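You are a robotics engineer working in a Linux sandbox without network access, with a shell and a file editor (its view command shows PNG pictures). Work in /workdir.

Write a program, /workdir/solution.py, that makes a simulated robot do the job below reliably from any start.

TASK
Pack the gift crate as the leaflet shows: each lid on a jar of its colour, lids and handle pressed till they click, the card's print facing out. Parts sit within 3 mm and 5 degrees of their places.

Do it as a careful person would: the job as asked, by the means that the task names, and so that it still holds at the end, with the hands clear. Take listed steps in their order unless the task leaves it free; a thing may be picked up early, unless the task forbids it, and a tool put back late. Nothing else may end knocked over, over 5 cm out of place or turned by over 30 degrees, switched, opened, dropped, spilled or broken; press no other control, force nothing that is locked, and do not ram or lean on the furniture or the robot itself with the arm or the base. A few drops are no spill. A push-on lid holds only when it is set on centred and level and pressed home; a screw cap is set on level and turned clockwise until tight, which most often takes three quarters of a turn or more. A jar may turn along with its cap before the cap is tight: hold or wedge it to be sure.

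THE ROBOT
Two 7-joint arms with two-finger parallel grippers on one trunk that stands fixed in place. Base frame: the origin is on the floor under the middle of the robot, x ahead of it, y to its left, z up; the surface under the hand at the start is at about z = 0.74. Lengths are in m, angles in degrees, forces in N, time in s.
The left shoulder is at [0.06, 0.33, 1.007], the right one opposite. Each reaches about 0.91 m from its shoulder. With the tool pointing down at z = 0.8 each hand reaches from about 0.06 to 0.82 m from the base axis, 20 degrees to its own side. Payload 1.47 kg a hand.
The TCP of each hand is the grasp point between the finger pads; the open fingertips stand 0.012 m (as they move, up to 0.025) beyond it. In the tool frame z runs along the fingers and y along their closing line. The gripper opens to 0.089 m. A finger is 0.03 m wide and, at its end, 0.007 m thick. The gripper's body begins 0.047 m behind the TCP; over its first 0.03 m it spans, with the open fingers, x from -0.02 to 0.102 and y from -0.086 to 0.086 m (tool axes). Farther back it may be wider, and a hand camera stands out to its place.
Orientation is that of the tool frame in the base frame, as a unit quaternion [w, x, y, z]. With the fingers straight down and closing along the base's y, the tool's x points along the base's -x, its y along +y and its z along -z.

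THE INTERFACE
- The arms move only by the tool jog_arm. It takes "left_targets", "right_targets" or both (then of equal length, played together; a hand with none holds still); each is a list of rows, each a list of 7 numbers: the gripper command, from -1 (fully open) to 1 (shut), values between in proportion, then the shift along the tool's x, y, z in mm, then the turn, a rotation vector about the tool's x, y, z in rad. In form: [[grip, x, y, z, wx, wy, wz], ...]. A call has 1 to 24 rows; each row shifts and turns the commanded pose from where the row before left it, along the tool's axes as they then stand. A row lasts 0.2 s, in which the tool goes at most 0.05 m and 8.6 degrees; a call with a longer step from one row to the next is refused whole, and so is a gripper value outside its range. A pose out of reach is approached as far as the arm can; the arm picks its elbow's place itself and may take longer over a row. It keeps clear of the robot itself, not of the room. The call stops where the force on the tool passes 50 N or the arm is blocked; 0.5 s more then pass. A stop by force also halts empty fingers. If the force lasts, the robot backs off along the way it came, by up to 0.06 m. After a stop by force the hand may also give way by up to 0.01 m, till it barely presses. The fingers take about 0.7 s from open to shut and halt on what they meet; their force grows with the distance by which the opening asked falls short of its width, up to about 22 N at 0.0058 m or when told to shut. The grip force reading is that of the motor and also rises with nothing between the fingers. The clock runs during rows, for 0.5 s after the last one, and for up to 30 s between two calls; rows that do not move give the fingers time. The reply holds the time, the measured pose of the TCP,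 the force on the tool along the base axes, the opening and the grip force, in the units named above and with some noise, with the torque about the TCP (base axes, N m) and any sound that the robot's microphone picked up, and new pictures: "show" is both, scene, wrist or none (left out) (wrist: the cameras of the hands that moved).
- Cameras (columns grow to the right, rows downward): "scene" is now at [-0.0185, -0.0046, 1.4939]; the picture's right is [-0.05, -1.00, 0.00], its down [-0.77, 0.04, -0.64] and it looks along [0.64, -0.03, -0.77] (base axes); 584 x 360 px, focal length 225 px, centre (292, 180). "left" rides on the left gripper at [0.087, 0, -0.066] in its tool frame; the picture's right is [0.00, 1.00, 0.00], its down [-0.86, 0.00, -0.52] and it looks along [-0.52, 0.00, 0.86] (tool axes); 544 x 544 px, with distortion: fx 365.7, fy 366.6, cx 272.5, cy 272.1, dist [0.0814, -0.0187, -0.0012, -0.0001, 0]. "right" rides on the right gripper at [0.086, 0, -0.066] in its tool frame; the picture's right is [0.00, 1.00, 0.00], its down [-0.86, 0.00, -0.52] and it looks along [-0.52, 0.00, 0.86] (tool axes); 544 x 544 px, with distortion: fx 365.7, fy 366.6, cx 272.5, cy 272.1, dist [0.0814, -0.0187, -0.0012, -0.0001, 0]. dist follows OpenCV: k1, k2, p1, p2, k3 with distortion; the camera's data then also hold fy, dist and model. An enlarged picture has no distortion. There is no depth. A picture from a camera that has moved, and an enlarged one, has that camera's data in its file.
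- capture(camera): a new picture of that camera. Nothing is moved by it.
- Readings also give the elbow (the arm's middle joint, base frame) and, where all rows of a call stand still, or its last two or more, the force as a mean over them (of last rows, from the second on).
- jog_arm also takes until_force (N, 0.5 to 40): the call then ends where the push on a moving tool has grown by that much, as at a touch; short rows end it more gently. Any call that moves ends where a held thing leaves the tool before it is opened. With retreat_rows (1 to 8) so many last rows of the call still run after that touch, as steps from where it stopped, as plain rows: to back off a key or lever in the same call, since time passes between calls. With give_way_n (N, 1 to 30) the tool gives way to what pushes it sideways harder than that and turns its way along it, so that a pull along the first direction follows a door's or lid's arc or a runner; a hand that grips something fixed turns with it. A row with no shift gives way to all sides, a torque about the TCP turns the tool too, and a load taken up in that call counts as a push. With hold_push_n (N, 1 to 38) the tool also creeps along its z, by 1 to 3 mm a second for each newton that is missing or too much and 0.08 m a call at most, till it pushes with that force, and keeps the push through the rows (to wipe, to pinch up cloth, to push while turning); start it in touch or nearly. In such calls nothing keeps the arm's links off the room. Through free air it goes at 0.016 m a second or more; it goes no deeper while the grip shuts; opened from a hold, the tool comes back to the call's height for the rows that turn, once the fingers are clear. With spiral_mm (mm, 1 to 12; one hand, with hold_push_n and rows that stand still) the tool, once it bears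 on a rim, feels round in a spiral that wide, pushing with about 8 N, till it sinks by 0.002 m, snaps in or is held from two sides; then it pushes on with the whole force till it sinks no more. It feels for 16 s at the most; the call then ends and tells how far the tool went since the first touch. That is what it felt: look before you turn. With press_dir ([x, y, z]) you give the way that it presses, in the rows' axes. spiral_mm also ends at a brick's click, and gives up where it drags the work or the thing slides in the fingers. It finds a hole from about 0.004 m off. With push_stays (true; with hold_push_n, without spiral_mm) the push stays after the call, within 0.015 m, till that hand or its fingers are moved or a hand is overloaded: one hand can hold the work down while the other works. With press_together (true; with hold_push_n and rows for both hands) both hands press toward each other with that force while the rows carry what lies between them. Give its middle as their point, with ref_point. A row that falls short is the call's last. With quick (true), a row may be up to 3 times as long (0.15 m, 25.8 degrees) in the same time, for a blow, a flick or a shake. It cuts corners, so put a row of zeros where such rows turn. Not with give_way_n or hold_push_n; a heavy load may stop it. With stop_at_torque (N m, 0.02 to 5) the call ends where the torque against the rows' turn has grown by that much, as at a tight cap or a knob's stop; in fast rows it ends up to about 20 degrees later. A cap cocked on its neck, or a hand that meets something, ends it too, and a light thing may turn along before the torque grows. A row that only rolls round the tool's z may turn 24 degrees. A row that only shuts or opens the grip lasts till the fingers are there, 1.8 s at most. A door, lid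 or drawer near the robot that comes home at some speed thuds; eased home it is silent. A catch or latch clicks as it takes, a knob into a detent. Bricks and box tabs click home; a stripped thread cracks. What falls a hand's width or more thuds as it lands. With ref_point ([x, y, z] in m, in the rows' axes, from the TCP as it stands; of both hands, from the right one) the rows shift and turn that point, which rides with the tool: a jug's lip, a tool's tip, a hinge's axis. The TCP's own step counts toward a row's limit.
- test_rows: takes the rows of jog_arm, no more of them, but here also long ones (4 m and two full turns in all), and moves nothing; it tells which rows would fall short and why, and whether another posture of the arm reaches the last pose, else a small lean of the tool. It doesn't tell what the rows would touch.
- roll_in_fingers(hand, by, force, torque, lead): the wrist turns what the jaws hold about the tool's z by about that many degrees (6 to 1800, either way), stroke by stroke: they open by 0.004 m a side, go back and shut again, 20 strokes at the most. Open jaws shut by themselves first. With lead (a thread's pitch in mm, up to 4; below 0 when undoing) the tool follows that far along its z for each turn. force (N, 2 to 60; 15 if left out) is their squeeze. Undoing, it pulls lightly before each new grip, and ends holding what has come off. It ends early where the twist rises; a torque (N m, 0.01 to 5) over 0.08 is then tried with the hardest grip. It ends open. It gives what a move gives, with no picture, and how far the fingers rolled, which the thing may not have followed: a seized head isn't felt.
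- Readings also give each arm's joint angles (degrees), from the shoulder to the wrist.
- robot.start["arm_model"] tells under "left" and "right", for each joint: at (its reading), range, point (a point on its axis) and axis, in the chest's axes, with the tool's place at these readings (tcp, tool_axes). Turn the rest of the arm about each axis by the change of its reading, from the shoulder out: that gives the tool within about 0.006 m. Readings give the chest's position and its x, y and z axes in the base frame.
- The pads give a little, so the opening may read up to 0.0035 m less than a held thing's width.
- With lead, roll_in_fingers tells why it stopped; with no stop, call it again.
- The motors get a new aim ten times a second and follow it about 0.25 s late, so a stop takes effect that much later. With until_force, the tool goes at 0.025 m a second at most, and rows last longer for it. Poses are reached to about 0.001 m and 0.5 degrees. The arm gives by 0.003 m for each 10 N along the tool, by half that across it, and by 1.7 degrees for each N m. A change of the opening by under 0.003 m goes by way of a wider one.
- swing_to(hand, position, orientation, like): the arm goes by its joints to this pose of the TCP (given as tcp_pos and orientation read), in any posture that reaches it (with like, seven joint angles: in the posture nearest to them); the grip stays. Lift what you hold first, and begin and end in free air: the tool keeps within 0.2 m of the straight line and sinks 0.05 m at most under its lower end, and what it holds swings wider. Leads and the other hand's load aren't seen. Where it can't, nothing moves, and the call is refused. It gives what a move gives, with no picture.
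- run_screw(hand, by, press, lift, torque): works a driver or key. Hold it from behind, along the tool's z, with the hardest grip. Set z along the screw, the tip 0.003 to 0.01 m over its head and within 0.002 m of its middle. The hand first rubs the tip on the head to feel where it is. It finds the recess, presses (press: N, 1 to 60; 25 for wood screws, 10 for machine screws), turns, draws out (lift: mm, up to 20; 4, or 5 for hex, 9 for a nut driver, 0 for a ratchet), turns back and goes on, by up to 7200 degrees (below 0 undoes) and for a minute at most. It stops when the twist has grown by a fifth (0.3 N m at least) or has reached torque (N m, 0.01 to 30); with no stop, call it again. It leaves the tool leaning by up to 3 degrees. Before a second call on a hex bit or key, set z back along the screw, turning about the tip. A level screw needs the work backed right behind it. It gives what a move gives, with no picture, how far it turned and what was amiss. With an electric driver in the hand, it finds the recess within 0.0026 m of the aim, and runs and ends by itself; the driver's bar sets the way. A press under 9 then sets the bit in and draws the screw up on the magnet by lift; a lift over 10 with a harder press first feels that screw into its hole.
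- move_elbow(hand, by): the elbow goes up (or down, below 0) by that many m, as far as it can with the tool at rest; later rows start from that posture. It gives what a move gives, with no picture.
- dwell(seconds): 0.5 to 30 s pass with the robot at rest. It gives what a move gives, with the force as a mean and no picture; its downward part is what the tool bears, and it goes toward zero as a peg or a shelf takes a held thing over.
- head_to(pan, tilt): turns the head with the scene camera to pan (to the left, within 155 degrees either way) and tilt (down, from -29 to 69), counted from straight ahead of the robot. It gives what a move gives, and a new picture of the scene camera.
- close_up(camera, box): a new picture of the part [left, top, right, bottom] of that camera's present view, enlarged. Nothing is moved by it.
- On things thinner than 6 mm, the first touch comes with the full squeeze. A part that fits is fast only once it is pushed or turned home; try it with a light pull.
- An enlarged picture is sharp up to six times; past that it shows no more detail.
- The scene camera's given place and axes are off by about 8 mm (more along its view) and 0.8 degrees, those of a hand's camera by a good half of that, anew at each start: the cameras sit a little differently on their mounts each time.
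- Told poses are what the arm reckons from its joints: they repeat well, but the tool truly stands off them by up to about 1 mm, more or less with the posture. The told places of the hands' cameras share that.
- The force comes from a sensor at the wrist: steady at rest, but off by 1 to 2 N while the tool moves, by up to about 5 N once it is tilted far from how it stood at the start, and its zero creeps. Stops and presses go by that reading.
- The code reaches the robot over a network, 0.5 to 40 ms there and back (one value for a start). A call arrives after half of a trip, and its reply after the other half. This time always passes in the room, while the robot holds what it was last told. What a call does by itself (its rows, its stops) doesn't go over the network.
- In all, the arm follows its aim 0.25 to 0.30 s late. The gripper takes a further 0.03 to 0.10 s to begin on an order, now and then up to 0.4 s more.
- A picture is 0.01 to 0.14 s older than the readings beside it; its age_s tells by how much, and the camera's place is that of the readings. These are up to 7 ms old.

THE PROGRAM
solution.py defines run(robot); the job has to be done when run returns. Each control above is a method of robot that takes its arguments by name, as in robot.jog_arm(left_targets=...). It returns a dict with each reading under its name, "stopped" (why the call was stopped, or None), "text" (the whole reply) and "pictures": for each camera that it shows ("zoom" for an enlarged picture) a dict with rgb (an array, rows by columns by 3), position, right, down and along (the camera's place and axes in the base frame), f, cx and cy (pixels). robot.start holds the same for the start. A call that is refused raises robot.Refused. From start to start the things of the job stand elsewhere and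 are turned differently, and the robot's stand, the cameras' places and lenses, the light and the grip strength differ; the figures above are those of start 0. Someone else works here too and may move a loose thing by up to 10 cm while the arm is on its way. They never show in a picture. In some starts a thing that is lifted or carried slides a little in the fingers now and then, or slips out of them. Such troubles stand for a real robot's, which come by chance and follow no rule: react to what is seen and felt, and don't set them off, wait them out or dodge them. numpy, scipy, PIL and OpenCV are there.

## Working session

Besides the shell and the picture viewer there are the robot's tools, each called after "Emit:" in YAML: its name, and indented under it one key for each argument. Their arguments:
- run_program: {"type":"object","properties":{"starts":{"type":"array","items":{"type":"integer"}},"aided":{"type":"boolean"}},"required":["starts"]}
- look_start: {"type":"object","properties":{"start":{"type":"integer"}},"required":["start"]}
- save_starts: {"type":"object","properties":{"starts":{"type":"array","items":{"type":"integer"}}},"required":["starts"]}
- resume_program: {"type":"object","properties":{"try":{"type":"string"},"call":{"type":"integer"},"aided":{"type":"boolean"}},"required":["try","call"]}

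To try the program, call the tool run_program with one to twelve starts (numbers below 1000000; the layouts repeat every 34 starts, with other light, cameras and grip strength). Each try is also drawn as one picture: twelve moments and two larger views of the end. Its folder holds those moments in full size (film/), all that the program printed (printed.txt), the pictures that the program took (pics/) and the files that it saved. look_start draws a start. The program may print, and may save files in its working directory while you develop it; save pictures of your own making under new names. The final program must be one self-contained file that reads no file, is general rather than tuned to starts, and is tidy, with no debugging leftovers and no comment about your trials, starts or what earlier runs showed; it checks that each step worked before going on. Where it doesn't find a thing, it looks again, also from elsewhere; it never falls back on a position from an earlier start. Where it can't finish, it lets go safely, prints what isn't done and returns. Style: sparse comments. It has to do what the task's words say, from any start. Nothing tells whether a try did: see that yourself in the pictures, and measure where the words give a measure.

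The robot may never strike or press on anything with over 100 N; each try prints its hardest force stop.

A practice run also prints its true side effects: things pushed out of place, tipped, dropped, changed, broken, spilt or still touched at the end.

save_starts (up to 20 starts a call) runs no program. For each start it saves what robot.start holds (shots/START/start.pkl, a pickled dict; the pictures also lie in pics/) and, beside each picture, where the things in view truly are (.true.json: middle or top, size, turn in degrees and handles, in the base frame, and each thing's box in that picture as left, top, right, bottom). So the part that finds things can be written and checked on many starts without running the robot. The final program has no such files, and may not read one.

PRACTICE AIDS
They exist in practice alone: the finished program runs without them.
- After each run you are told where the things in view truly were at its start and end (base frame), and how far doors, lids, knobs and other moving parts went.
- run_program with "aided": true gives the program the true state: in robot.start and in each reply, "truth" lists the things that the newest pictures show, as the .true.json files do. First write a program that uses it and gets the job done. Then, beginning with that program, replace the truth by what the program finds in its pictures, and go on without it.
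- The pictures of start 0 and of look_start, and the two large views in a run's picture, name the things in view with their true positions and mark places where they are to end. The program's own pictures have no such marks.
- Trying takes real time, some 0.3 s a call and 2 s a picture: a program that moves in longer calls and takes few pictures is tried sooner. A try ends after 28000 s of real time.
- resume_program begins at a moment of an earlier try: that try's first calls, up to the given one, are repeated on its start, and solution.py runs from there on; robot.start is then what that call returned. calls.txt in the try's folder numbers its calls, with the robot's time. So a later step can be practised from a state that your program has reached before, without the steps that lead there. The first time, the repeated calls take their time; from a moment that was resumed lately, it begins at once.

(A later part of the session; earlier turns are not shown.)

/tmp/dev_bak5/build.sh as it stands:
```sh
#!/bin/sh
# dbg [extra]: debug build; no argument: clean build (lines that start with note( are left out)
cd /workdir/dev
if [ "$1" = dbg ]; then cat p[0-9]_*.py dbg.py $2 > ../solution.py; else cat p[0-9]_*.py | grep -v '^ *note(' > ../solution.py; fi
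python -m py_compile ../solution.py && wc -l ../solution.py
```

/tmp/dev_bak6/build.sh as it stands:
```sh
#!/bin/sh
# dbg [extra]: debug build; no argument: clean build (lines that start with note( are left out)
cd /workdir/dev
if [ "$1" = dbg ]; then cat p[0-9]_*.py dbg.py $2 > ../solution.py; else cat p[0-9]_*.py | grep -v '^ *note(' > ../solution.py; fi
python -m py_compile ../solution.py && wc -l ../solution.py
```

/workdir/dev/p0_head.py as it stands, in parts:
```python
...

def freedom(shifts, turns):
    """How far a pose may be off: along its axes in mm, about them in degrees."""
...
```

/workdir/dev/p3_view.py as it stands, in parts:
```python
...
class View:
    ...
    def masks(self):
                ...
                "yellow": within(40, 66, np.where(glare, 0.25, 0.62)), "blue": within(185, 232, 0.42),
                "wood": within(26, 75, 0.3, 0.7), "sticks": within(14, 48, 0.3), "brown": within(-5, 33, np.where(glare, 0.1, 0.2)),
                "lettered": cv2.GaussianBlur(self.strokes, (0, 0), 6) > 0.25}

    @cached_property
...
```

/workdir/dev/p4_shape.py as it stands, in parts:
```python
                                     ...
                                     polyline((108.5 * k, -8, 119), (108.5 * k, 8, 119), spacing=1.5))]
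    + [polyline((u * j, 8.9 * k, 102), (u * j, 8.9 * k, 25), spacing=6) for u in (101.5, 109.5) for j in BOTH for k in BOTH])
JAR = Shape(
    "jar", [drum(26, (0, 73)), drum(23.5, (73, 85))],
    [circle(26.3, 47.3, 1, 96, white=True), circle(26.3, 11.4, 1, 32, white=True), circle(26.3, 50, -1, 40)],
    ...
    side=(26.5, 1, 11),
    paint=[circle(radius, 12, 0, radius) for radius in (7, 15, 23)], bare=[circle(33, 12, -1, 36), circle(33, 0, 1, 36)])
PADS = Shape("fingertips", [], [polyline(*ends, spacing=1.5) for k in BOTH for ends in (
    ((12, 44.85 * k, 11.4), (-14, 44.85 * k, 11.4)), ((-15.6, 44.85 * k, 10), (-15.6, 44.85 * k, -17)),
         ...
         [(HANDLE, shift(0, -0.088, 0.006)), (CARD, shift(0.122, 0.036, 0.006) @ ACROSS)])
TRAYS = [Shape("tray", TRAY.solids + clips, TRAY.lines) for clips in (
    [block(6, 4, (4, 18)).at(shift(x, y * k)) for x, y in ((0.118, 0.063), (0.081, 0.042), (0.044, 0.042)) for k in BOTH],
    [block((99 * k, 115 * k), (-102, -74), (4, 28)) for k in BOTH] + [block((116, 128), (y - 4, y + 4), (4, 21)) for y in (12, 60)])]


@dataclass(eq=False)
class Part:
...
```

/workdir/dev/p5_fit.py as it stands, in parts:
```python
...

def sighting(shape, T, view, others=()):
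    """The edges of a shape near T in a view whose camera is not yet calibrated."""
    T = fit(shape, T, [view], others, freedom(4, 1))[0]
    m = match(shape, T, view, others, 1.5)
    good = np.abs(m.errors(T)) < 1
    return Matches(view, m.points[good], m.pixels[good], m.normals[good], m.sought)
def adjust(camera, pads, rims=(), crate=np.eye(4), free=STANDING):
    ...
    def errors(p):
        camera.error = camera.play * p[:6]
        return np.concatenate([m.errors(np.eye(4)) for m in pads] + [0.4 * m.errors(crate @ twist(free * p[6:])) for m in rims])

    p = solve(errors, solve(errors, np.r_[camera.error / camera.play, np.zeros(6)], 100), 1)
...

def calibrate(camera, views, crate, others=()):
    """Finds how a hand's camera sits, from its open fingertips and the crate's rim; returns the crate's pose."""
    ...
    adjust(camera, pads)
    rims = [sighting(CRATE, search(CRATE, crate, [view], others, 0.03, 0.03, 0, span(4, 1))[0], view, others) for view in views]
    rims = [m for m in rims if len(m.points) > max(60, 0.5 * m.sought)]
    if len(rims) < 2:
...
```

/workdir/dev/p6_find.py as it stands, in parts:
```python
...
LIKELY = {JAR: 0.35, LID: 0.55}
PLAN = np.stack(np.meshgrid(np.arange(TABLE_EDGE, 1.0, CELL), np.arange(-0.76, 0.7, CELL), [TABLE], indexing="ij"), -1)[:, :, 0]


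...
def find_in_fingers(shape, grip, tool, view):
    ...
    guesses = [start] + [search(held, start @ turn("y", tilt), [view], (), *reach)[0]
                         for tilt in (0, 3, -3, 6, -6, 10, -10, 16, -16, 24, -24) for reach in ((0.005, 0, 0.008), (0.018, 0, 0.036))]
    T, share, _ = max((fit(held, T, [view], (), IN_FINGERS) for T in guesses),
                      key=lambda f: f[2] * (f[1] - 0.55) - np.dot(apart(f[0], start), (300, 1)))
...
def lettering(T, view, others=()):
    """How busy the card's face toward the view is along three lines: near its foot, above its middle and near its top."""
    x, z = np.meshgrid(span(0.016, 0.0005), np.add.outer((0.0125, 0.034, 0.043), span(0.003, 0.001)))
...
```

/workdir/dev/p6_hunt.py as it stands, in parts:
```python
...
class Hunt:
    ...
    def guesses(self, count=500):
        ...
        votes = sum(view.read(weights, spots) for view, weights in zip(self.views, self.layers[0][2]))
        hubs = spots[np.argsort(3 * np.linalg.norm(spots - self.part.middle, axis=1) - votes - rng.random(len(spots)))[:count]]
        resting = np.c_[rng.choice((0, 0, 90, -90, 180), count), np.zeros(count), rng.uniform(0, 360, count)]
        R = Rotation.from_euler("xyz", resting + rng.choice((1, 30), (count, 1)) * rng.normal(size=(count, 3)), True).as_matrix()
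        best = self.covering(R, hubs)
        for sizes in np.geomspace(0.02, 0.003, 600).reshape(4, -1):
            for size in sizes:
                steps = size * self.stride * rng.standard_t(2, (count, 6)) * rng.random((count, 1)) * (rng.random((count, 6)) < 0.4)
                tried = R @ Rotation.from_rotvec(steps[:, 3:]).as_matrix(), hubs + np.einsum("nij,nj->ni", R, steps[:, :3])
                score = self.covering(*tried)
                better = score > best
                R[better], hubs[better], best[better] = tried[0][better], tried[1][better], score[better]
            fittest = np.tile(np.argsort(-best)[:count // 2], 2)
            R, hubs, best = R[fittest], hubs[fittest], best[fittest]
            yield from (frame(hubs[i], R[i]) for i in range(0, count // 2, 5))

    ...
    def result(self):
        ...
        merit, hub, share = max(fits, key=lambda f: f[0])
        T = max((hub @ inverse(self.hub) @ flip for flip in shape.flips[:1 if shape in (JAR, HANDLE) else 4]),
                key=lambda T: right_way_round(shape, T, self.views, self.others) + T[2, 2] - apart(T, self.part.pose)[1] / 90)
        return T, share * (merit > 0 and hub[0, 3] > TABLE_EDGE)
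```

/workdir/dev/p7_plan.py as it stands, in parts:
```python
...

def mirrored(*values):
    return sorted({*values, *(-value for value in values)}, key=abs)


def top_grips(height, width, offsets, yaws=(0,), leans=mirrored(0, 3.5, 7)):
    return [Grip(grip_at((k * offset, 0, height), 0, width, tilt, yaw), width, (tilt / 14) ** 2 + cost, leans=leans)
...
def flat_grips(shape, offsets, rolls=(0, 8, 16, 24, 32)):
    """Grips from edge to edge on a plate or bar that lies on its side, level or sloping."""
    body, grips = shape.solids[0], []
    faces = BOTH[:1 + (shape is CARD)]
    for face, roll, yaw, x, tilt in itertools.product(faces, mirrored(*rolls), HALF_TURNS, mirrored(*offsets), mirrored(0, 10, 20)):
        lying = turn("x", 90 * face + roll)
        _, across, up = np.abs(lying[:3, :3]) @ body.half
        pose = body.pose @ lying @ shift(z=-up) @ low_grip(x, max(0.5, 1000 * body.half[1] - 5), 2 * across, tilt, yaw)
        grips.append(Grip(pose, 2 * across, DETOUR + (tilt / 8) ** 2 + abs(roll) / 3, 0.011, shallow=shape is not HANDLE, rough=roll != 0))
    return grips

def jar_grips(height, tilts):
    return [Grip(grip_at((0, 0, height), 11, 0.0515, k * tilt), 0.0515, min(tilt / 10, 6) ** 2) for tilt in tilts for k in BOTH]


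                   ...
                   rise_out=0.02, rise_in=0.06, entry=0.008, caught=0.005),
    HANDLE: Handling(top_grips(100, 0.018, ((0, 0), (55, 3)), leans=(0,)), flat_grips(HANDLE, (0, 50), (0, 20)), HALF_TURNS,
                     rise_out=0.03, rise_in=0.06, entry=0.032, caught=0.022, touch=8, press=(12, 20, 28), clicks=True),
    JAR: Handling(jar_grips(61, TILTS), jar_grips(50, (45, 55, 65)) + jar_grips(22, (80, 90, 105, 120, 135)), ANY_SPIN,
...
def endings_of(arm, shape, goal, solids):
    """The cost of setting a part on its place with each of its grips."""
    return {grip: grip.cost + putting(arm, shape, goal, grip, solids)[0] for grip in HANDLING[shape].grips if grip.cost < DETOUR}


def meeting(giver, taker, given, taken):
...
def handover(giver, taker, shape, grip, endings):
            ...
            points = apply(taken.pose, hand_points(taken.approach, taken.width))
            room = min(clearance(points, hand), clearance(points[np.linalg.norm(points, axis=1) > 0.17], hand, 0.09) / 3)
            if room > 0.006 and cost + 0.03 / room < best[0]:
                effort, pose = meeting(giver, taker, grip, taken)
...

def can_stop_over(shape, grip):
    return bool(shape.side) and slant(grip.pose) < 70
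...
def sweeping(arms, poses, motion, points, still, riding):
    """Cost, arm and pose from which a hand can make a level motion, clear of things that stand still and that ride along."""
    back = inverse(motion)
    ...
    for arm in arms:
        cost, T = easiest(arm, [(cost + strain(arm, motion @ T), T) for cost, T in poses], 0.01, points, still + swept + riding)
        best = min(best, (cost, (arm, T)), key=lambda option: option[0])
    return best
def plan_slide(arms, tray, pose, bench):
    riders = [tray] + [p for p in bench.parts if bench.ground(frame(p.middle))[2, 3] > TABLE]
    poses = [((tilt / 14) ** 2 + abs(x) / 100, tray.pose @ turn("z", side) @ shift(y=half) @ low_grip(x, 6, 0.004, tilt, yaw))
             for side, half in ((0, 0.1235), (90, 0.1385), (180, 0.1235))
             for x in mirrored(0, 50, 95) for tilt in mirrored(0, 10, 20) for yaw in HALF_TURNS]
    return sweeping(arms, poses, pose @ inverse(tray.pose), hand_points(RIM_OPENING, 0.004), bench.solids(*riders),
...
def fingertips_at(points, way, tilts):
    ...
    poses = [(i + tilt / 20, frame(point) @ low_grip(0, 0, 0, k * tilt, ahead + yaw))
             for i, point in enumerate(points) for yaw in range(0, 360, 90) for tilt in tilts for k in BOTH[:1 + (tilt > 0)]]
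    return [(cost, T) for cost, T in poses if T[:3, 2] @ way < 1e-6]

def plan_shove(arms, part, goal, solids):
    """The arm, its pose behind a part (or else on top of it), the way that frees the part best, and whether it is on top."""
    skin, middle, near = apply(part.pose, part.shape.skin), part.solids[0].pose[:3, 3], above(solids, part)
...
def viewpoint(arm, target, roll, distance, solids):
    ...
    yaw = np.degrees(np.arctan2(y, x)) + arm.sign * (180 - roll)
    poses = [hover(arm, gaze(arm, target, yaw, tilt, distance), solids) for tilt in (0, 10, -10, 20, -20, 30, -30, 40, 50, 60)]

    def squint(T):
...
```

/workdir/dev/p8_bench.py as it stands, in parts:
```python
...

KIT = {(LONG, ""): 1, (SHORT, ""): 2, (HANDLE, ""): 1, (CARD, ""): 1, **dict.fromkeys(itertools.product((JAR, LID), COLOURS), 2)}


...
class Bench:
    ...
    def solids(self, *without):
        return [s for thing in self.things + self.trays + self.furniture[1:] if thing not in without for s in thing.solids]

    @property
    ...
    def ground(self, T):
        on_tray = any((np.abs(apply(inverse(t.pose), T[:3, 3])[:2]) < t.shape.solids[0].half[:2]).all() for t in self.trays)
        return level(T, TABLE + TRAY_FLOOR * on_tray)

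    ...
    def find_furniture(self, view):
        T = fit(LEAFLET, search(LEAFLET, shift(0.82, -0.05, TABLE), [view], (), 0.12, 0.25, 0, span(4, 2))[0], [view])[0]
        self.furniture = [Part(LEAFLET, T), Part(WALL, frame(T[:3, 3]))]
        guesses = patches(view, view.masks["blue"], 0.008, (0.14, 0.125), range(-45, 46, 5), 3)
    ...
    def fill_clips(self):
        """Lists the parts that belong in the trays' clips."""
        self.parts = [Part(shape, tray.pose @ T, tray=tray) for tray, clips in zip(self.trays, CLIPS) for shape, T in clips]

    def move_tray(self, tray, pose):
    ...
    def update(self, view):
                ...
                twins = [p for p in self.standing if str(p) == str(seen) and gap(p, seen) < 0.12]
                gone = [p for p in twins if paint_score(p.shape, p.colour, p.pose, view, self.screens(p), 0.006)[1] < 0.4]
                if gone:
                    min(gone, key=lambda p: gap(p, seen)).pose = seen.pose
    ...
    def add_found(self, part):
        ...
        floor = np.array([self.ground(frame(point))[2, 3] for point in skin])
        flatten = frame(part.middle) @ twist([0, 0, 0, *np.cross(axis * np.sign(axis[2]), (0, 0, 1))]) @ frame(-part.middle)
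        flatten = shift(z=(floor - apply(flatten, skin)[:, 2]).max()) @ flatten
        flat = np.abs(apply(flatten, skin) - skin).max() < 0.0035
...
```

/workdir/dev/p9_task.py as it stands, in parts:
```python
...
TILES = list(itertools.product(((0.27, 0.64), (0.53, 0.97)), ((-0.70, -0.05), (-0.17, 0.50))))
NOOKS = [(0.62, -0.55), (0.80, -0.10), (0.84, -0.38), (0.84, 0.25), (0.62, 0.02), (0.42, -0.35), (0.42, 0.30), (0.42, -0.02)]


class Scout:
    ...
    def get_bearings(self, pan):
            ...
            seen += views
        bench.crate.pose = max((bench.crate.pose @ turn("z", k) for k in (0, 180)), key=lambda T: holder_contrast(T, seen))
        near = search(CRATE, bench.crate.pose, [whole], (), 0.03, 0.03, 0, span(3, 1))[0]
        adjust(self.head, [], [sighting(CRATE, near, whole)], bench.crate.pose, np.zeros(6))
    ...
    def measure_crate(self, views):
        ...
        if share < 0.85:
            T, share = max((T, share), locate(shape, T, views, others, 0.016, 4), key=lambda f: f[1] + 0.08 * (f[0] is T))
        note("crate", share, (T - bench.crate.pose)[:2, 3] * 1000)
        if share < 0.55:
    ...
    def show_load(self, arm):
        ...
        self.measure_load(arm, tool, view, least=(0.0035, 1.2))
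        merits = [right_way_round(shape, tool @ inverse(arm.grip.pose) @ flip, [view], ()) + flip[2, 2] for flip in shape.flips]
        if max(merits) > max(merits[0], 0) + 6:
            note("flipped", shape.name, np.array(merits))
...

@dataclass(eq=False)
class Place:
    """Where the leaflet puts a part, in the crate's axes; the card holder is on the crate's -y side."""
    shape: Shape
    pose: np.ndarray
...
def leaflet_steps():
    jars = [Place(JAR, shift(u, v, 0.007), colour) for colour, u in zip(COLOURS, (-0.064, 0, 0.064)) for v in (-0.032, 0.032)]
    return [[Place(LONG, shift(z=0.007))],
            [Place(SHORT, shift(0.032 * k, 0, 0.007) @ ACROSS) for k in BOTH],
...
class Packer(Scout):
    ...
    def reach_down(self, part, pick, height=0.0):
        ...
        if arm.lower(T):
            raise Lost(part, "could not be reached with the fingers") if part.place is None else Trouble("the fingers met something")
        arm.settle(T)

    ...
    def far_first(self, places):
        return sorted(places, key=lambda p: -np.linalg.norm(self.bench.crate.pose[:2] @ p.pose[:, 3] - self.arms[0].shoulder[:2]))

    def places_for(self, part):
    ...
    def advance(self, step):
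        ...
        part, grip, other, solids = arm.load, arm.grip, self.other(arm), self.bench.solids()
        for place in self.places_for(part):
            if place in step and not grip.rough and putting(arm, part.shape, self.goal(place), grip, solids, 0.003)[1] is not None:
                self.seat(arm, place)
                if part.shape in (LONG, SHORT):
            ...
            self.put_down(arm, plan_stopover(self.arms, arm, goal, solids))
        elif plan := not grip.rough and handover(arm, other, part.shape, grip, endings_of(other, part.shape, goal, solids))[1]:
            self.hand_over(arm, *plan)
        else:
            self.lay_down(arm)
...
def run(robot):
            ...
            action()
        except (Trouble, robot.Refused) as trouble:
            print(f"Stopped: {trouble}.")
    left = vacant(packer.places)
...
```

```bash
cd /workdir/dev; cat > _e.py <<'E'
from ed import *
sub('p3_view.py','''                "wood": within(26, 75, 0.3, 0.7), "sticks": within(14, 48, 0.3), "brown": within(-5, 33, np.where(glare, 0.1, 0.2)),
''','''                "wood": within(26, 75, 0.3, 0.7), "sticks": within(14, 48, 0.3),
                "brown": within(-5, 33, np.where(glare, 0.1, 0.2)),
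''')
sub('p4_shape.py','''    + [polyline((u * j, 8.9 * k, 102), (u * j, 8.9 * k, 25), spacing=6) for u in (101.5, 109.5) for j in BOTH for k in BOTH])
''','''    + [polyline((u * j, 8.9 * k, 102), (u * j, 8.9 * k, 25), spacing=6)
       for u in (101.5, 109.5) for j in BOTH for k in BOTH])
''')
sub('p4_shape.py','''for radius in (7, 15, 23)], bare=[''','''for radius in (7, 15, 23)],
    bare=[''')
span_('p4_shape.py','TRAYS = [Shape("tray"','\n\n@dataclass(eq=False)\nclass Part','''TRAYS = [Shape("tray", TRAY.solids + clips, TRAY.lines) for clips in (
    [block(6, 4, (4, 18)).at(shift(x, y * k))
     for x, y in ((0.118, 0.063), (0.081, 0.042), (0.044, 0.042)) for k in BOTH],
    [block((99 * k, 115 * k), (-102, -74), (4, 28)) for k in BOTH]
    + [block((116, 128), (y - 4, y + 4), (4, 21)) for y in (12, 60)])]
''')
sub('p5_fit.py','''        return np.concatenate([m.errors(np.eye(4)) for m in pads] + [0.4 * m.errors(crate @ twist(free * p[6:])) for m in rims])
''','''        T = crate @ twist(free * p[6:])
        return np.concatenate([m.errors(np.eye(4)) for m in pads] + [0.4 * m.errors(T) for m in rims])
''')
sub('p5_fit.py','''    rims = [sighting(CRATE, search(CRATE, crate, [view], others, 0.03, 0.03, 0, span(4, 1))[0], view, others) for view in views]
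''','''    rims = [sighting(CRATE, search(CRATE, crate, [view], (), 0.03, 0.03, 0, span(4, 1))[0], view) for view in views]
''')
sub('p5_fit.py','def calibrate(camera, views, crate, others=()):','def calibrate(camera, views, crate):')
sub('p5_fit.py','''def sighting(shape, T, view, others=()):''','''def sighting(shape, T, view):''')
sub('p5_fit.py','''    T = fit(shape, T, [view], others, freedom(4, 1))[0]
    m = match(shape, T, view, others, 1.5)
''','''    T = fit(shape, T, [view], (), freedom(4, 1))[0]
    m = match(shape, T, view, (), 1.5)
''')
sub('p6_find.py','''PLAN = np.stack(np.meshgrid(np.arange(TABLE_EDGE, 1.0, CELL), np.arange(-0.76, 0.7, CELL), [TABLE], indexing="ij"), -1)[:, :, 0]
''','''PLAN = np.array([[(x, y, TABLE) for y in np.arange(-0.76, 0.7, CELL)] for x in np.arange(TABLE_EDGE, 1.0, CELL)])
''')
sub('p6_find.py','''                         for tilt in (0, 3, -3, 6, -6, 10, -10, 16, -16, 24, -24) for reach in ((0.005, 0, 0.008), (0.018, 0, 0.036))]
''','''                         for tilt in mirrored(0, 3, 6, 10, 16, 24) for reach in ((0.005, 0, 0.008), (0.018, 0, 0.036))]
''')
sub('p7_plan.py','''def mirrored(*values):
    return sorted({*values, *(-value for value in values)}, key=abs)


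''','')
sub('p0_head.py','''def freedom(''','''def mirrored(*values):
    return sorted({*values, *(-value for value in values)}, key=abs)


def freedom(''')
sub('p6_find.py','''"""How busy the card's face toward the view is along three lines: near its foot, above its middle and near its top."""''','''"""How busy the card's near face is along three lines: at its foot, above its middle and at its top."""''')
sub('p6_hunt.py','''        hubs = spots[np.argsort(3 * np.linalg.norm(spots - self.part.middle, axis=1) - votes - rng.random(len(spots)))[:count]]
''','''        distances = np.linalg.norm(spots - self.part.middle, axis=1)
        hubs = spots[np.argsort(3 * distances - votes - rng.random(len(spots)))[:count]]
''')
sub('p6_hunt.py','''        R = Rotation.from_euler("xyz", resting + rng.choice((1, 30), (count, 1)) * rng.normal(size=(count, 3)), True).as_matrix()
''','''        scatter = rng.choice((1, 30), (count, 1)) * rng.normal(size=(count, 3))
        R = Rotation.from_euler("xyz", resting + scatter, degrees=True).as_matrix()
''')
sub('p6_hunt.py','''                steps = size * self.stride * rng.standard_t(2, (count, 6)) * rng.random((count, 1)) * (rng.random((count, 6)) < 0.4)
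                tried = R @ Rotation.from_rotvec(steps[:, 3:]).as_matrix(), hubs + np.einsum("nij,nj->ni", R, steps[:, :3])
                score = self.covering(*tried)
                better = score > best
                R[better], hubs[better], best[better] = tried[0][better], tried[1][better], score[better]
''','''                steps = size * self.stride * rng.standard_t(2, (count, 6)) * rng.random((count, 1))
                steps *= rng.random((count, 6)) < 0.4
                turned = R @ Rotation.from_rotvec(steps[:, 3:]).as_matrix()
                shifted = hubs + np.einsum("nij,nj->ni", R, steps[:, :3])
                score = self.covering(turned, shifted)
                better = score > best
                R[better], hubs[better], best[better] = turned[better], shifted[better], score[better]
''')
sub('p6_hunt.py','''        T = max((hub @ inverse(self.hub) @ flip for flip in shape.flips[:1 if shape in (JAR, HANDLE) else 4]),
                key=lambda T: right_way_round(shape, T, self.views, self.others) + T[2, 2] - apart(T, self.part.pose)[1] / 90)
        return T, share * (merit > 0 and hub[0, 3] > TABLE_EDGE)
''','''        poses = [hub @ inverse(self.hub) @ flip for flip in shape.flips[:1 if shape in (JAR, HANDLE) else 4]]
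        return max(poses, key=self.likelihood), share * (merit > 0 and hub[0, 3] > TABLE_EDGE)

    def likelihood(self, T):
        return right_way_round(self.shape, T, self.views, self.others) + T[2, 2] - apart(T, self.part.pose)[1] / 90
''')
sub('p7_plan.py','''    body, grips = shape.solids[0], []
    faces = BOTH[:1 + (shape is CARD)]
    for face, roll, yaw, x, tilt in itertools.product(faces, mirrored(*rolls), HALF_TURNS, mirrored(*offsets), mirrored(0, 10, 20)):
''','''    body, grips = shape.solids[0], []
    choices = BOTH[:1 + (shape is CARD)], mirrored(*rolls), HALF_TURNS, mirrored(*offsets), mirrored(0, 10, 20)
    for face, roll, yaw, x, tilt in itertools.product(*choices):
''')
sub('p7_plan.py','''        grips.append(Grip(pose, 2 * across, DETOUR + (tilt / 8) ** 2 + abs(roll) / 3, 0.011, shallow=shape is not HANDLE, rough=roll != 0))
''','''        cost = DETOUR + (tilt / 8) ** 2 + abs(roll) / 3
        grips.append(Grip(pose, 2 * across, cost, 0.011, shallow=shape is not HANDLE, rough=roll != 0))
''')
sub('p7_plan.py','''0.0515, min(tilt / 10, 6) ** 2) for tilt in tilts for k in BOTH]''','''0.0515, min(tilt / 10, 6) ** 2)
            for tilt in tilts for k in BOTH]''')
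sub('p7_plan.py','''leans=(0,)), flat_grips(HANDLE, (0, 50), (0, 20)), HALF_TURNS,''','''leans=(0,)),
                     flat_grips(HANDLE, (0, 50), (0, 20)), HALF_TURNS,''')
sub('p7_plan.py','''    return {grip: grip.cost + putting(arm, shape, goal, grip, solids)[0] for grip in HANDLING[shape].grips if grip.cost < DETOUR}
''','''    return {grip: grip.cost + putting(arm, shape, goal, grip, solids)[0]
            for grip in HANDLING[shape].grips if grip.cost < DETOUR}
''')
sub('p7_plan.py','''            room = min(clearance(points, hand), clearance(points[np.linalg.norm(points, axis=1) > 0.17], hand, 0.09) / 3)
''','''            wrist = points[np.linalg.norm(points, axis=1) > 0.17]
            room = min(clearance(points, hand), clearance(wrist, hand, 0.09) / 3)
''')
sub('p7_plan.py','''"""Cost, arm and pose from which a hand can make a level motion, clear of things that stand still and that ride along."""''','''"""Cost, arm and pose from which a hand can make a level motion, clear of still and of riding solids."""''')
sub('p7_plan.py','''        cost, T = easiest(arm, [(cost + strain(arm, motion @ T), T) for cost, T in poses], 0.01, points, still + swept + riding)
''','''        both_ends = [(cost + strain(arm, motion @ T), T) for cost, T in poses]
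        cost, T = easiest(arm, both_ends, 0.01, points, still + swept + riding)
''')
sub('p7_plan.py','''    poses = [((tilt / 14) ** 2 + abs(x) / 100, tray.pose @ turn("z", side) @ shift(y=half) @ low_grip(x, 6, 0.004, tilt, yaw))
             for side, half in ((0, 0.1235), (90, 0.1385), (180, 0.1235))
             for x in''','''    rims = [tray.pose @ turn("z", side) @ shift(y=half) for side, half in ((0, 0.1235), (90, 0.1385), (180, 0.1235))]
    poses = [((tilt / 14) ** 2 + abs(x) / 100, rim @ low_grip(x, 6, 0.004, tilt, yaw))
             for rim in rims for x in''')
sub('p7_plan.py','''for yaw in range(0, 360, 90) for tilt in tilts for k in BOTH[:1 + (tilt > 0)]]''','''for yaw in range(0, 360, 90)
             for tilt in tilts for k in BOTH[:1 + (tilt > 0)]]''')
sub('p7_plan.py','''"""The arm, its pose behind a part (or else on top of it), the way that frees the part best, and whether it is on top."""''','''"""The arm, its pose behind or on top of a part, the way that frees the part best, and whether it is on top."""''')
sub('p7_plan.py','''solids) for tilt in (0, 10, -10, 20, -20, 30, -30, 40, 50, 60)]''','''solids)
             for tilt in (0, 10, -10, 20, -20, 30, -30, 40, 50, 60)]''')
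sub('p8_bench.py','''(CARD, ""): 1, **dict''','''(CARD, ""): 1,
       **dict''')
sub('p8_bench.py','''        return [s for thing in self.things + self.trays + self.furniture[1:] if thing not in without for s in thing.solids]
''','''        things = self.things + self.trays + self.furniture[1:]
        return [s for thing in things if thing not in without for s in thing.solids]
''')
sub('p8_bench.py','''        on_tray = any((np.abs(apply(inverse(t.pose), T[:3, 3])[:2]) < t.shape.solids[0].half[:2]).all() for t in self.trays)
''','''        on_tray = any((np.abs(apply(inverse(t.pose), T[:3, 3])) < TRAY.solids[0].half)[:2].all() for t in self.trays)
''')
sub('p8_bench.py','''        T = fit(LEAFLET, search(LEAFLET, shift(0.82, -0.05, TABLE), [view], (), 0.12, 0.25, 0, span(4, 2))[0], [view])[0]
''','''        T = search(LEAFLET, BACK_OF_TABLE, [view], (), 0.12, 0.25, 0, span(4, 2))[0]
        T = fit(LEAFLET, T, [view])[0]
''')
sub('p8_bench.py','''KIT = {''','''BACK_OF_TABLE = shift(0.82, -0.05, TABLE)
KIT = {''')
sub('p8_bench.py','''tray=tray) for tray, clips in zip''','''tray=tray)
                      for tray, clips in zip''')
sub('p8_bench.py','''                gone = [p for p in twins if paint_score(''','''                gone = [p for p in twins
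                        if paint_score(''')
sub('p8_bench.py','''        flatten = frame(part.middle) @ twist([0, 0, 0, *np.cross(axis * np.sign(axis[2]), (0, 0, 1))]) @ frame(-part.middle)
''','''        flatten = twist([*part.middle, *np.cross(axis * np.sign(axis[2]), (0, 0, 1))]) @ frame(-part.middle)
''')
sub('p9_task.py','''(0.84, 0.25), (0.62, 0.02), ''','''(0.84, 0.25),
         (0.62, 0.02), ''')
sub('p9_task.py','''        bench.crate.pose = max((bench.crate.pose @ turn("z", k) for k in (0, 180)), key=lambda T: holder_contrast(T, seen))
''','''        ways_round = [bench.crate.pose @ turn("z", k) for k in HALF_TURNS]
        bench.crate.pose = max(ways_round, key=lambda T: holder_contrast(T, seen))
''')
sub('p9_task.py','''            T, share = max((T, share), locate(shape, T, views, others, 0.016, 4), key=lambda f: f[1] + 0.08 * (f[0] is T))
''','''            further = locate(shape, T, views, others, 0.016, 4)
            T, share = further if further[1] > share + 0.08 else (T, share)
''')
sub('p9_task.py','''        merits = [right_way_round(shape, tool @ inverse(arm.grip.pose) @ flip, [view], ()) + flip[2, 2] for flip in shape.flips]
''','''        held = tool @ inverse(arm.grip.pose)
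        merits = [right_way_round(shape, held @ flip, [view], ()) + flip[2, 2] for flip in shape.flips]
''')
sub('p9_task.py','''colour) for colour, u in zip(COLOURS''','''colour)
            for colour, u in zip(COLOURS''')
sub('p9_task.py','''            raise Lost(part, "could not be reached with the fingers") if part.place is None else Trouble("the fingers met something")
''','''            why = "could not be reached with the fingers"
            raise Lost(part, why) if part.place is None else Trouble(f"the {part} {why}")
''')
sub('p9_task.py','''        return sorted(places, key=lambda p: -np.linalg.norm(self.bench.crate.pose[:2] @ p.pose[:, 3] - self.arms[0].shoulder[:2]))
''','''        crate, shoulder = self.bench.crate.pose, self.arms[0].shoulder
        return sorted(places, key=lambda p: -np.linalg.norm((apply(crate, p.pose[:3, 3]) - shoulder)[:2]))
''')
sub('p9_task.py','''        for place in self.places_for(part):
            if place in step and not grip.rough and putting(arm, part.shape, self.goal(place), grip, solids, 0.003)[1] is not None:
''','''        for place in [p for p in self.places_for(part) if p in step and not grip.rough]:
            if putting(arm, part.shape, self.goal(place), grip, solids, 0.003)[1] is not None:
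''')
sub('p9_task.py','''        elif plan := not grip.rough and handover(arm, other, part.shape, grip, endings_of(other, part.shape, goal, solids))[1]:
            self.hand_over(arm, *plan)
''','''        elif plan := plan_handover(arm, other, goal, solids):
            self.hand_over(arm, *plan)
''')
sub('p7_plan.py','''def can_stop_over(''','''def plan_handover(giver, taker, goal, solids):
    shape, grip = giver.load.shape, giver.grip
    return None if grip.rough else handover(giver, taker, shape, grip, endings_of(taker, shape, goal, solids))[1]


def can_stop_over(''')
sub('p9_task.py','''        except (Trouble, robot.Refused) as trouble:
            print(f"Stopped''','''        except Exception as trouble:
            print(f"Stopped''')
E
python _e.py; awk 'length>120{print FILENAME":"FNR": "$0}' p[0-9]_*.py | grep -v ' note('; grep -n '"""' p[0-9]_*.py | sed 's/:  */: /' | cut -c1-150
```

```text
p0_head.py:1:"""Packs the gift crate in the leaflet's order: dividers, jars, lids, handle, card."""
p0_head.py:63: """Distance (m) and angle (degrees) between two poses."""
p0_head.py:77: """How far a pose may be off: along its axes in mm, about them in degrees."""
p1_model.py:11: """A box, or a cylinder about its own z."""
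p1_model.py:61: """Points spread over the surface, and for each its outward normal times its area."""
p1_model.py:76: """A box given by its extents in mm; a single number stands for plus and minus that."""
p1_model.py:86: """A bar between two points (mm) of the tool's y-z plane."""
p1_model.py:93: """How far the fingertips stand beyond the TCP."""
p1_model.py:124: """Smallest distance from the points to the solids, counted up to limit."""
p2_arm.py:12: """A step did not work; it may be tried again."""
p2_arm.py:16: """A part has to be looked for."""
p2_arm.py:24: """Fingers down, turned about the vertical, then tilted about their closing line."""
p2_arm.py:35: """Poses from A (left out) to B; whatever is upright in the hand at both ends stays so."""
p2_arm.py:73: """The skin of the hand and of its load, in the tool's axes."""
p2_arm.py:78: """Distance from shoulder to wrist, and the last joint's angle, with the elbow up."""
p2_arm.py:83: """The nearest pose at the same height that the arm can stretch to."""
p2_arm.py:99: """Runs through the poses; returns why the arm stopped, if it did."""
p2_arm.py:119: """Poses straight up or down to T, bent inward only where the arm is too short."""
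p2_arm.py:131: """Goes through the poses, yielding to what it meets at its side; returns whether it was held up from below."""
p2_arm.py:141: """Moves by a level vector while pressing lightly down."""
p3_view.py:6: """mount is its told pose in the tool's axes; error is how it truly sits from there."""
p3_view.py:21: """The colour of the table and the wall: the commonest tint among the brighter pixels."""
p3_view.py:29: """One picture, with the robot's own parts that may stand in its way."""
p3_view.py:52: """This view without the robot's parts, in other axes."""
p3_view.py:74: """Which points the solids leave in sight; with anywhere, the frame and the robot don't count."""
p3_view.py:101: """1 on fine dark lines, as of lettering, and 0 elsewhere."""
p3_view.py:108: """The area of table that each pixel takes in; 0 where it looks past the near edge."""
p3_view.py:115: """The pixels that the solids take up."""
p3_view.py:136: """How much of an edge each pixel is, from 0 to 1, for eight directions."""
p3_view.py:144: """For each point of an outline: whether an edge (or a white line) runs near it, its pixel and its normal."""
p4_shape.py:6: """Rows of point, direction, facing and whiteness along lines between corners given in mm."""
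p4_shape.py:21: """facing: 1 for a line that shows on the side toward the eye, -1 on the other side."""
p4_shape.py:28: """The edges of an upright plate."""
p4_shape.py:37: """The edges of a slot in a divider, on both its faces."""
p4_shape.py:52: """Origin in the middle of the underside, x along the length, z up."""
p4_shape.py:75: """No turn, and half turns about the three axes through the middle."""
p4_shape.py:86: """The points, directions and whiteness, in the shape's axes, of the edges that the view can show."""
p4_shape.py:98: """A shape in other axes."""
p5_fit.py:6: """The pose near T whose outline lies best on edges, and how well (0 to 1)."""
p5_fit.py:29: """Outline points of a shape and the edges found for them in one view."""
p5_fit.py:49: """Least squares that gives little weight to stray edges; the unknowns are counted in their freedoms."""
p5_fit.py:59: """The pose refined on the edges, the share of the outline that they bear out, and its number of points."""
p5_fit.py:71: """The edges of a shape near T in a view whose camera is not yet calibrated."""
p5_fit.py:79: """Sets the camera's error from sightings of the fingertips and of the crate; returns the crate's pose."""
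p5_fit.py:91: """Finds how a hand's camera sits, from its open fingertips and the crate's rim; returns the crate's pose."""
p6_find.py:12: """Poses on the table where a rectangle at that height is best filled with the marked pixels."""
p6_find.py:30: """Searches round T and refines; returns the pose and the share of its outline that was found."""
p6_find.py:38: """Like locate, for a thing that has most likely stayed where it was."""
p6_find.py:45: """The tool's pose in the axes of a held part, which may have slid or turned between the pads; None if in doubt."""
p6_find.py:60: """Where the other hand's fingertips are, as this camera sees them."""
p6_find.py:70: """The place near T where a jar or lid suits the colours best, how well, and how much of it is in sight."""
p6_find.py:87: """The jar or lid that may stand near T; its quality is 0 where the view cannot tell."""
p6_find.py:104: """The jars and lids that a view shows whole, the surest first."""
p6_find.py:123: """How the card holder's spot stands out from the same line beside it; middling where it is hidden."""
p6_find.py:135: """How much of the top edge of a wooden part shows its colour."""
p6_find.py:143: """How busy the card's near face is along three lines: at its foot, above its middle and at its top."""
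p6_find.py:153: """How much darker a lid's underside is along its wall than on its rim and in its middle."""
p6_find.py:160: """How well the slots, the hollow or the print bear out a pose; above 0 if they do."""
p6_hunt.py:6: """The solids of a part, each with the colours that it may show."""
p6_hunt.py:13: """For each pixel: 1 where it has a colour that no known thing accounts for, down to -1 where it surely has not."""
p6_hunt.py:29: """The search for a part in views from several sides, first by its colour, then by its edges."""
p6_hunt.py:45: """How much stray colour (square metres) the part covers in each of many poses."""
p6_hunt.py:56: """Poses round the part's last one that cover much stray colour; they get fewer and better."""
p6_hunt.py:80: """Merit, the hub's pose and the share of the outline found, after a fit to the edges."""
p6_hunt.py:88: """The part's pose and the share of its outline that bears it out."""
p7_plan.py:7: """The tool's pose in a part's axes, the width between the pads, and how much the grip is disliked."""
p7_plan.py:43: """The tool's pose with the point (mm) between the pads, inset mm behind their tips."""
p7_plan.py:48: """The tool's pose with the pads' lowest corner at that height."""
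p7_plan.py:61: """Grips on the faces of a plate that leans, stands on its head or has little room."""
p7_plan.py:71: """Grips from edge to edge on a plate or bar that lies on its side, level or sloping."""
p7_plan.py:131: """The fingers' angle from straight down."""
p7_plan.py:136: """How near a pose, and the way straight up from it, come to the arm's limits."""
p7_plan.py:147: """Of tool poses with their costs, the one that is best in reach and has the clearest way down to it."""
p7_plan.py:162: """The solids that stand higher than a part's underside and near it."""
p7_plan.py:186: """The cost of setting a part on its place with each of its grips."""
p7_plan.py:192: """Cost and pose of a part between the hands, such that each wrist is on its own side."""
p7_plan.py:206: """Cost, the part's pose and the taker's grip for passing a part from hand to hand."""
p7_plan.py:230: """The way to take a part that gets it to the goal most easily, with its cost."""
p7_plan.py:252: """Cost, arm and pose from which a hand can make a level motion, clear of still and of riding solids."""
p7_plan.py:273: """Poses of the shut fingers with their lowest corner on one of the points; they do not lean back from the way."""
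p7_plan.py:282: """The arm, its pose behind or on top of a part, the way that frees the part best, and whether it is on top."""
p7_plan.py:307: """Poses on the table with room for the load; roomy ones on the way come first."""
p7_plan.py:318: """A free spot from where the load goes most easily to the goal."""
p7_plan.py:332: """The tool's pose with its load resting on a free spot, whichever way up it is in the fingers."""
p7_plan.py:344: """Poses that slide the card down the crate's wall into its holder, one corner first; T is the last of all."""
p7_plan.py:354: """The lowest pose over T from which the hand can travel."""
p7_plan.py:364: """Poses up, across and down to the goal; the wrist turns the way round that its last joint allows."""
p7_plan.py:380: """The tool's pose with its camera aimed at the target."""
p7_plan.py:386: """A tool pose from which the hand's camera looks at the target; with roll 0 it is on the far side."""
p8_bench.py:15: """The things on the table. A part in the crate has a place there and moves with it."""
p8_bench.py:27: """What can hide a part or be mistaken for it."""
p8_bench.py:55: """The crate with what is in it; the lids help to find it where they hide its rim."""
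p8_bench.py:60: """Finds the crate anywhere in a picture from the head, up to half a turn."""
p8_bench.py:69: """Follows the crate in a picture from the head if it has been moved further than a hand's camera searches."""
p8_bench.py:87: """Lists the parts that belong in the trays' clips."""
p8_bench.py:98: """Measures a tray with the parts in its clips, and forgets those that are not there."""
p8_bench.py:107: """Makes the likeliest sightings the list of standing jars and lids."""
p8_bench.py:115: """Follows loose jars and lids that have been moved into the view."""
p8_bench.py:129: """Where a missing part may lie: where one like it was lost, or where its colour shows without a reason."""
p8_bench.py:139: """Lists a part that was hunted for; one that lies nearly flat on the ground is taken to do so."""
p9_task.py:12: """Takes the hands about over the table and keeps track of what is on it."""
p9_task.py:41: """Takes the hand to a pose over T, or as near as it reaches."""
p9_task.py:50: """A picture from the hand; it also tells how a jar or lid sits in the fingers."""
p9_task.py:67: """An enlarged picture of a stretch of the table."""
p9_task.py:73: """Finds the crate and what stands round it, and calibrates the three cameras on it."""
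p9_task.py:100: """Looks for all loose parts: from the head, then with the hands until none is missing or in doubt."""
p9_task.py:125: """Looks from three sides for a part that may lie in any way round its last pose."""
p9_task.py:152: """After a trouble: anything may have been moved."""
p9_task.py:167: """Measures a loose part from close by, if the view shows enough of it."""
p9_task.py:206: """Holds a part up to the other hand's camera, which sees it from the side; a card shows its print."""
p9_task.py:233: """Where the leaflet puts a part, in the crate's axes; the card holder is on the crate's -y side."""
p9_task.py:269: """Notes where a packed part is; a lid takes its jar along."""
p9_task.py:275: """Returns whether the part is there."""
p9_task.py:283: """Picks a part up, after a look at it from above and another from close by."""
p9_task.py:312: """Brings the fingers to that height over their grip."""
p9_task.py:322: """Shuts the fingers; returns whether the part is between them."""
p9_task.py:343: """Pinches a tray's rim and slides it over the table; returns whether there was a way to."""
p9_task.py:361: """Moves a fallen part that cannot be gripped: with the tray if it is far off, else with the shut fingers."""
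p9_task.py:391: """Brings the load over its goal and looks; returns the tool's pose with the load at the goal."""
p9_task.py:449: """Lowers the load to the tool's pose T and presses; returns whether it went home."""
p9_task.py:473: """Sets the load on its place; after a miss it looks again and aims a little aside."""
p9_task.py:493: """Presses on a divider's top edge with the shut fingers, and so feels whether it is all the way in."""
p9_task.py:513: """Shifts a jar, by its lid if it has one, to the middle of its cell."""
p9_task.py:536: """Looks at the crate from three sides and measures the parts in these places."""
p9_task.py:546: """Checks the packed parts of these shapes, and centres jars that are off by more than the limit."""
p9_task.py:557: """The part to take next, with its goal and the way to take it: a fallen one first, then one for a far place."""
p9_task.py:587: """Moves one part: to its place, to the other hand, to a handier spot, or out of another's way."""
p9_task.py:613: """Repeats an action, with a fresh look after each trouble, until it has done its work."""
```

```bash
cd /workdir/dev; cat > _e.py <<'E'
import glob,re
drop=['A bar between two points','Smallest distance from the points','One picture, with the robot','This view without','The pixels that the solids','The edges of an upright','The edges of a slot','A shape in other axes','Outline points of a shape and','The edges of a shape near T','Where the other hand','How much of the top edge','The solids of a part, each','The fingers\' angle','The solids that stand higher','The cost of setting a part','The way to take a part that','A free spot from where','The lowest pose over T','The tool\'s pose with its camera','Lists the parts that belong','Makes the likeliest','Follows loose jars','An enlarged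 picture','Measures a loose part from','Picks a part up','Brings the fingers to that','Looks at the crate from three','Checks the packed parts','Repeats an action','Moves by a level vector','Poses on the table with room','Looks from three sides','Takes the hand to a pose','The jars and lids that a view','A part has to be looked for','Shifts a jar, by its lid','Looks for all loose parts','The part\'s pose and the share','Measures a tray with','The nearest pose at the same']
for f in sorted(glob.glob('p[0-9]_*.py')):
    L=open(f).read().split('\n');out=[];skip=False
    for i,l in enumerate(L):
        if skip: skip=False;continue
        hit=[d for d in drop if l.strip().startswith('"""'+d)]
        if hit:
            drop.remove(hit[0]);skip=L[i+1]=='' and L[i-1].startswith('class');continue
        out.append(l)
    open(f,'w').write('\n'.join(out))
print(drop)
E
python _e.py; ./build.sh; grep -c '"""' ../solution.py; (time python mock.py 0) 2>&1 | tail -8
```

```text
[]
2257 ../solution.py
87
  show: clearance 0.074 [  0.48 128.61] [ 0.45 29.53]
  show: clearance 0.074 [  0.48 128.61] [ 0.47 31.18]
  show: clearance 0.074 [  0.48 128.61] [ 0.42 33.46]
0 calls 444 34

real	0m35.243s
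user	0m34.789s
sys	0m0.058s
```

```bash
cd /workdir/dev; echo "TRIES=7" >> drop5.py; ./build.sh dbg drop5.py
```

```text
2376 ../solution.py
```

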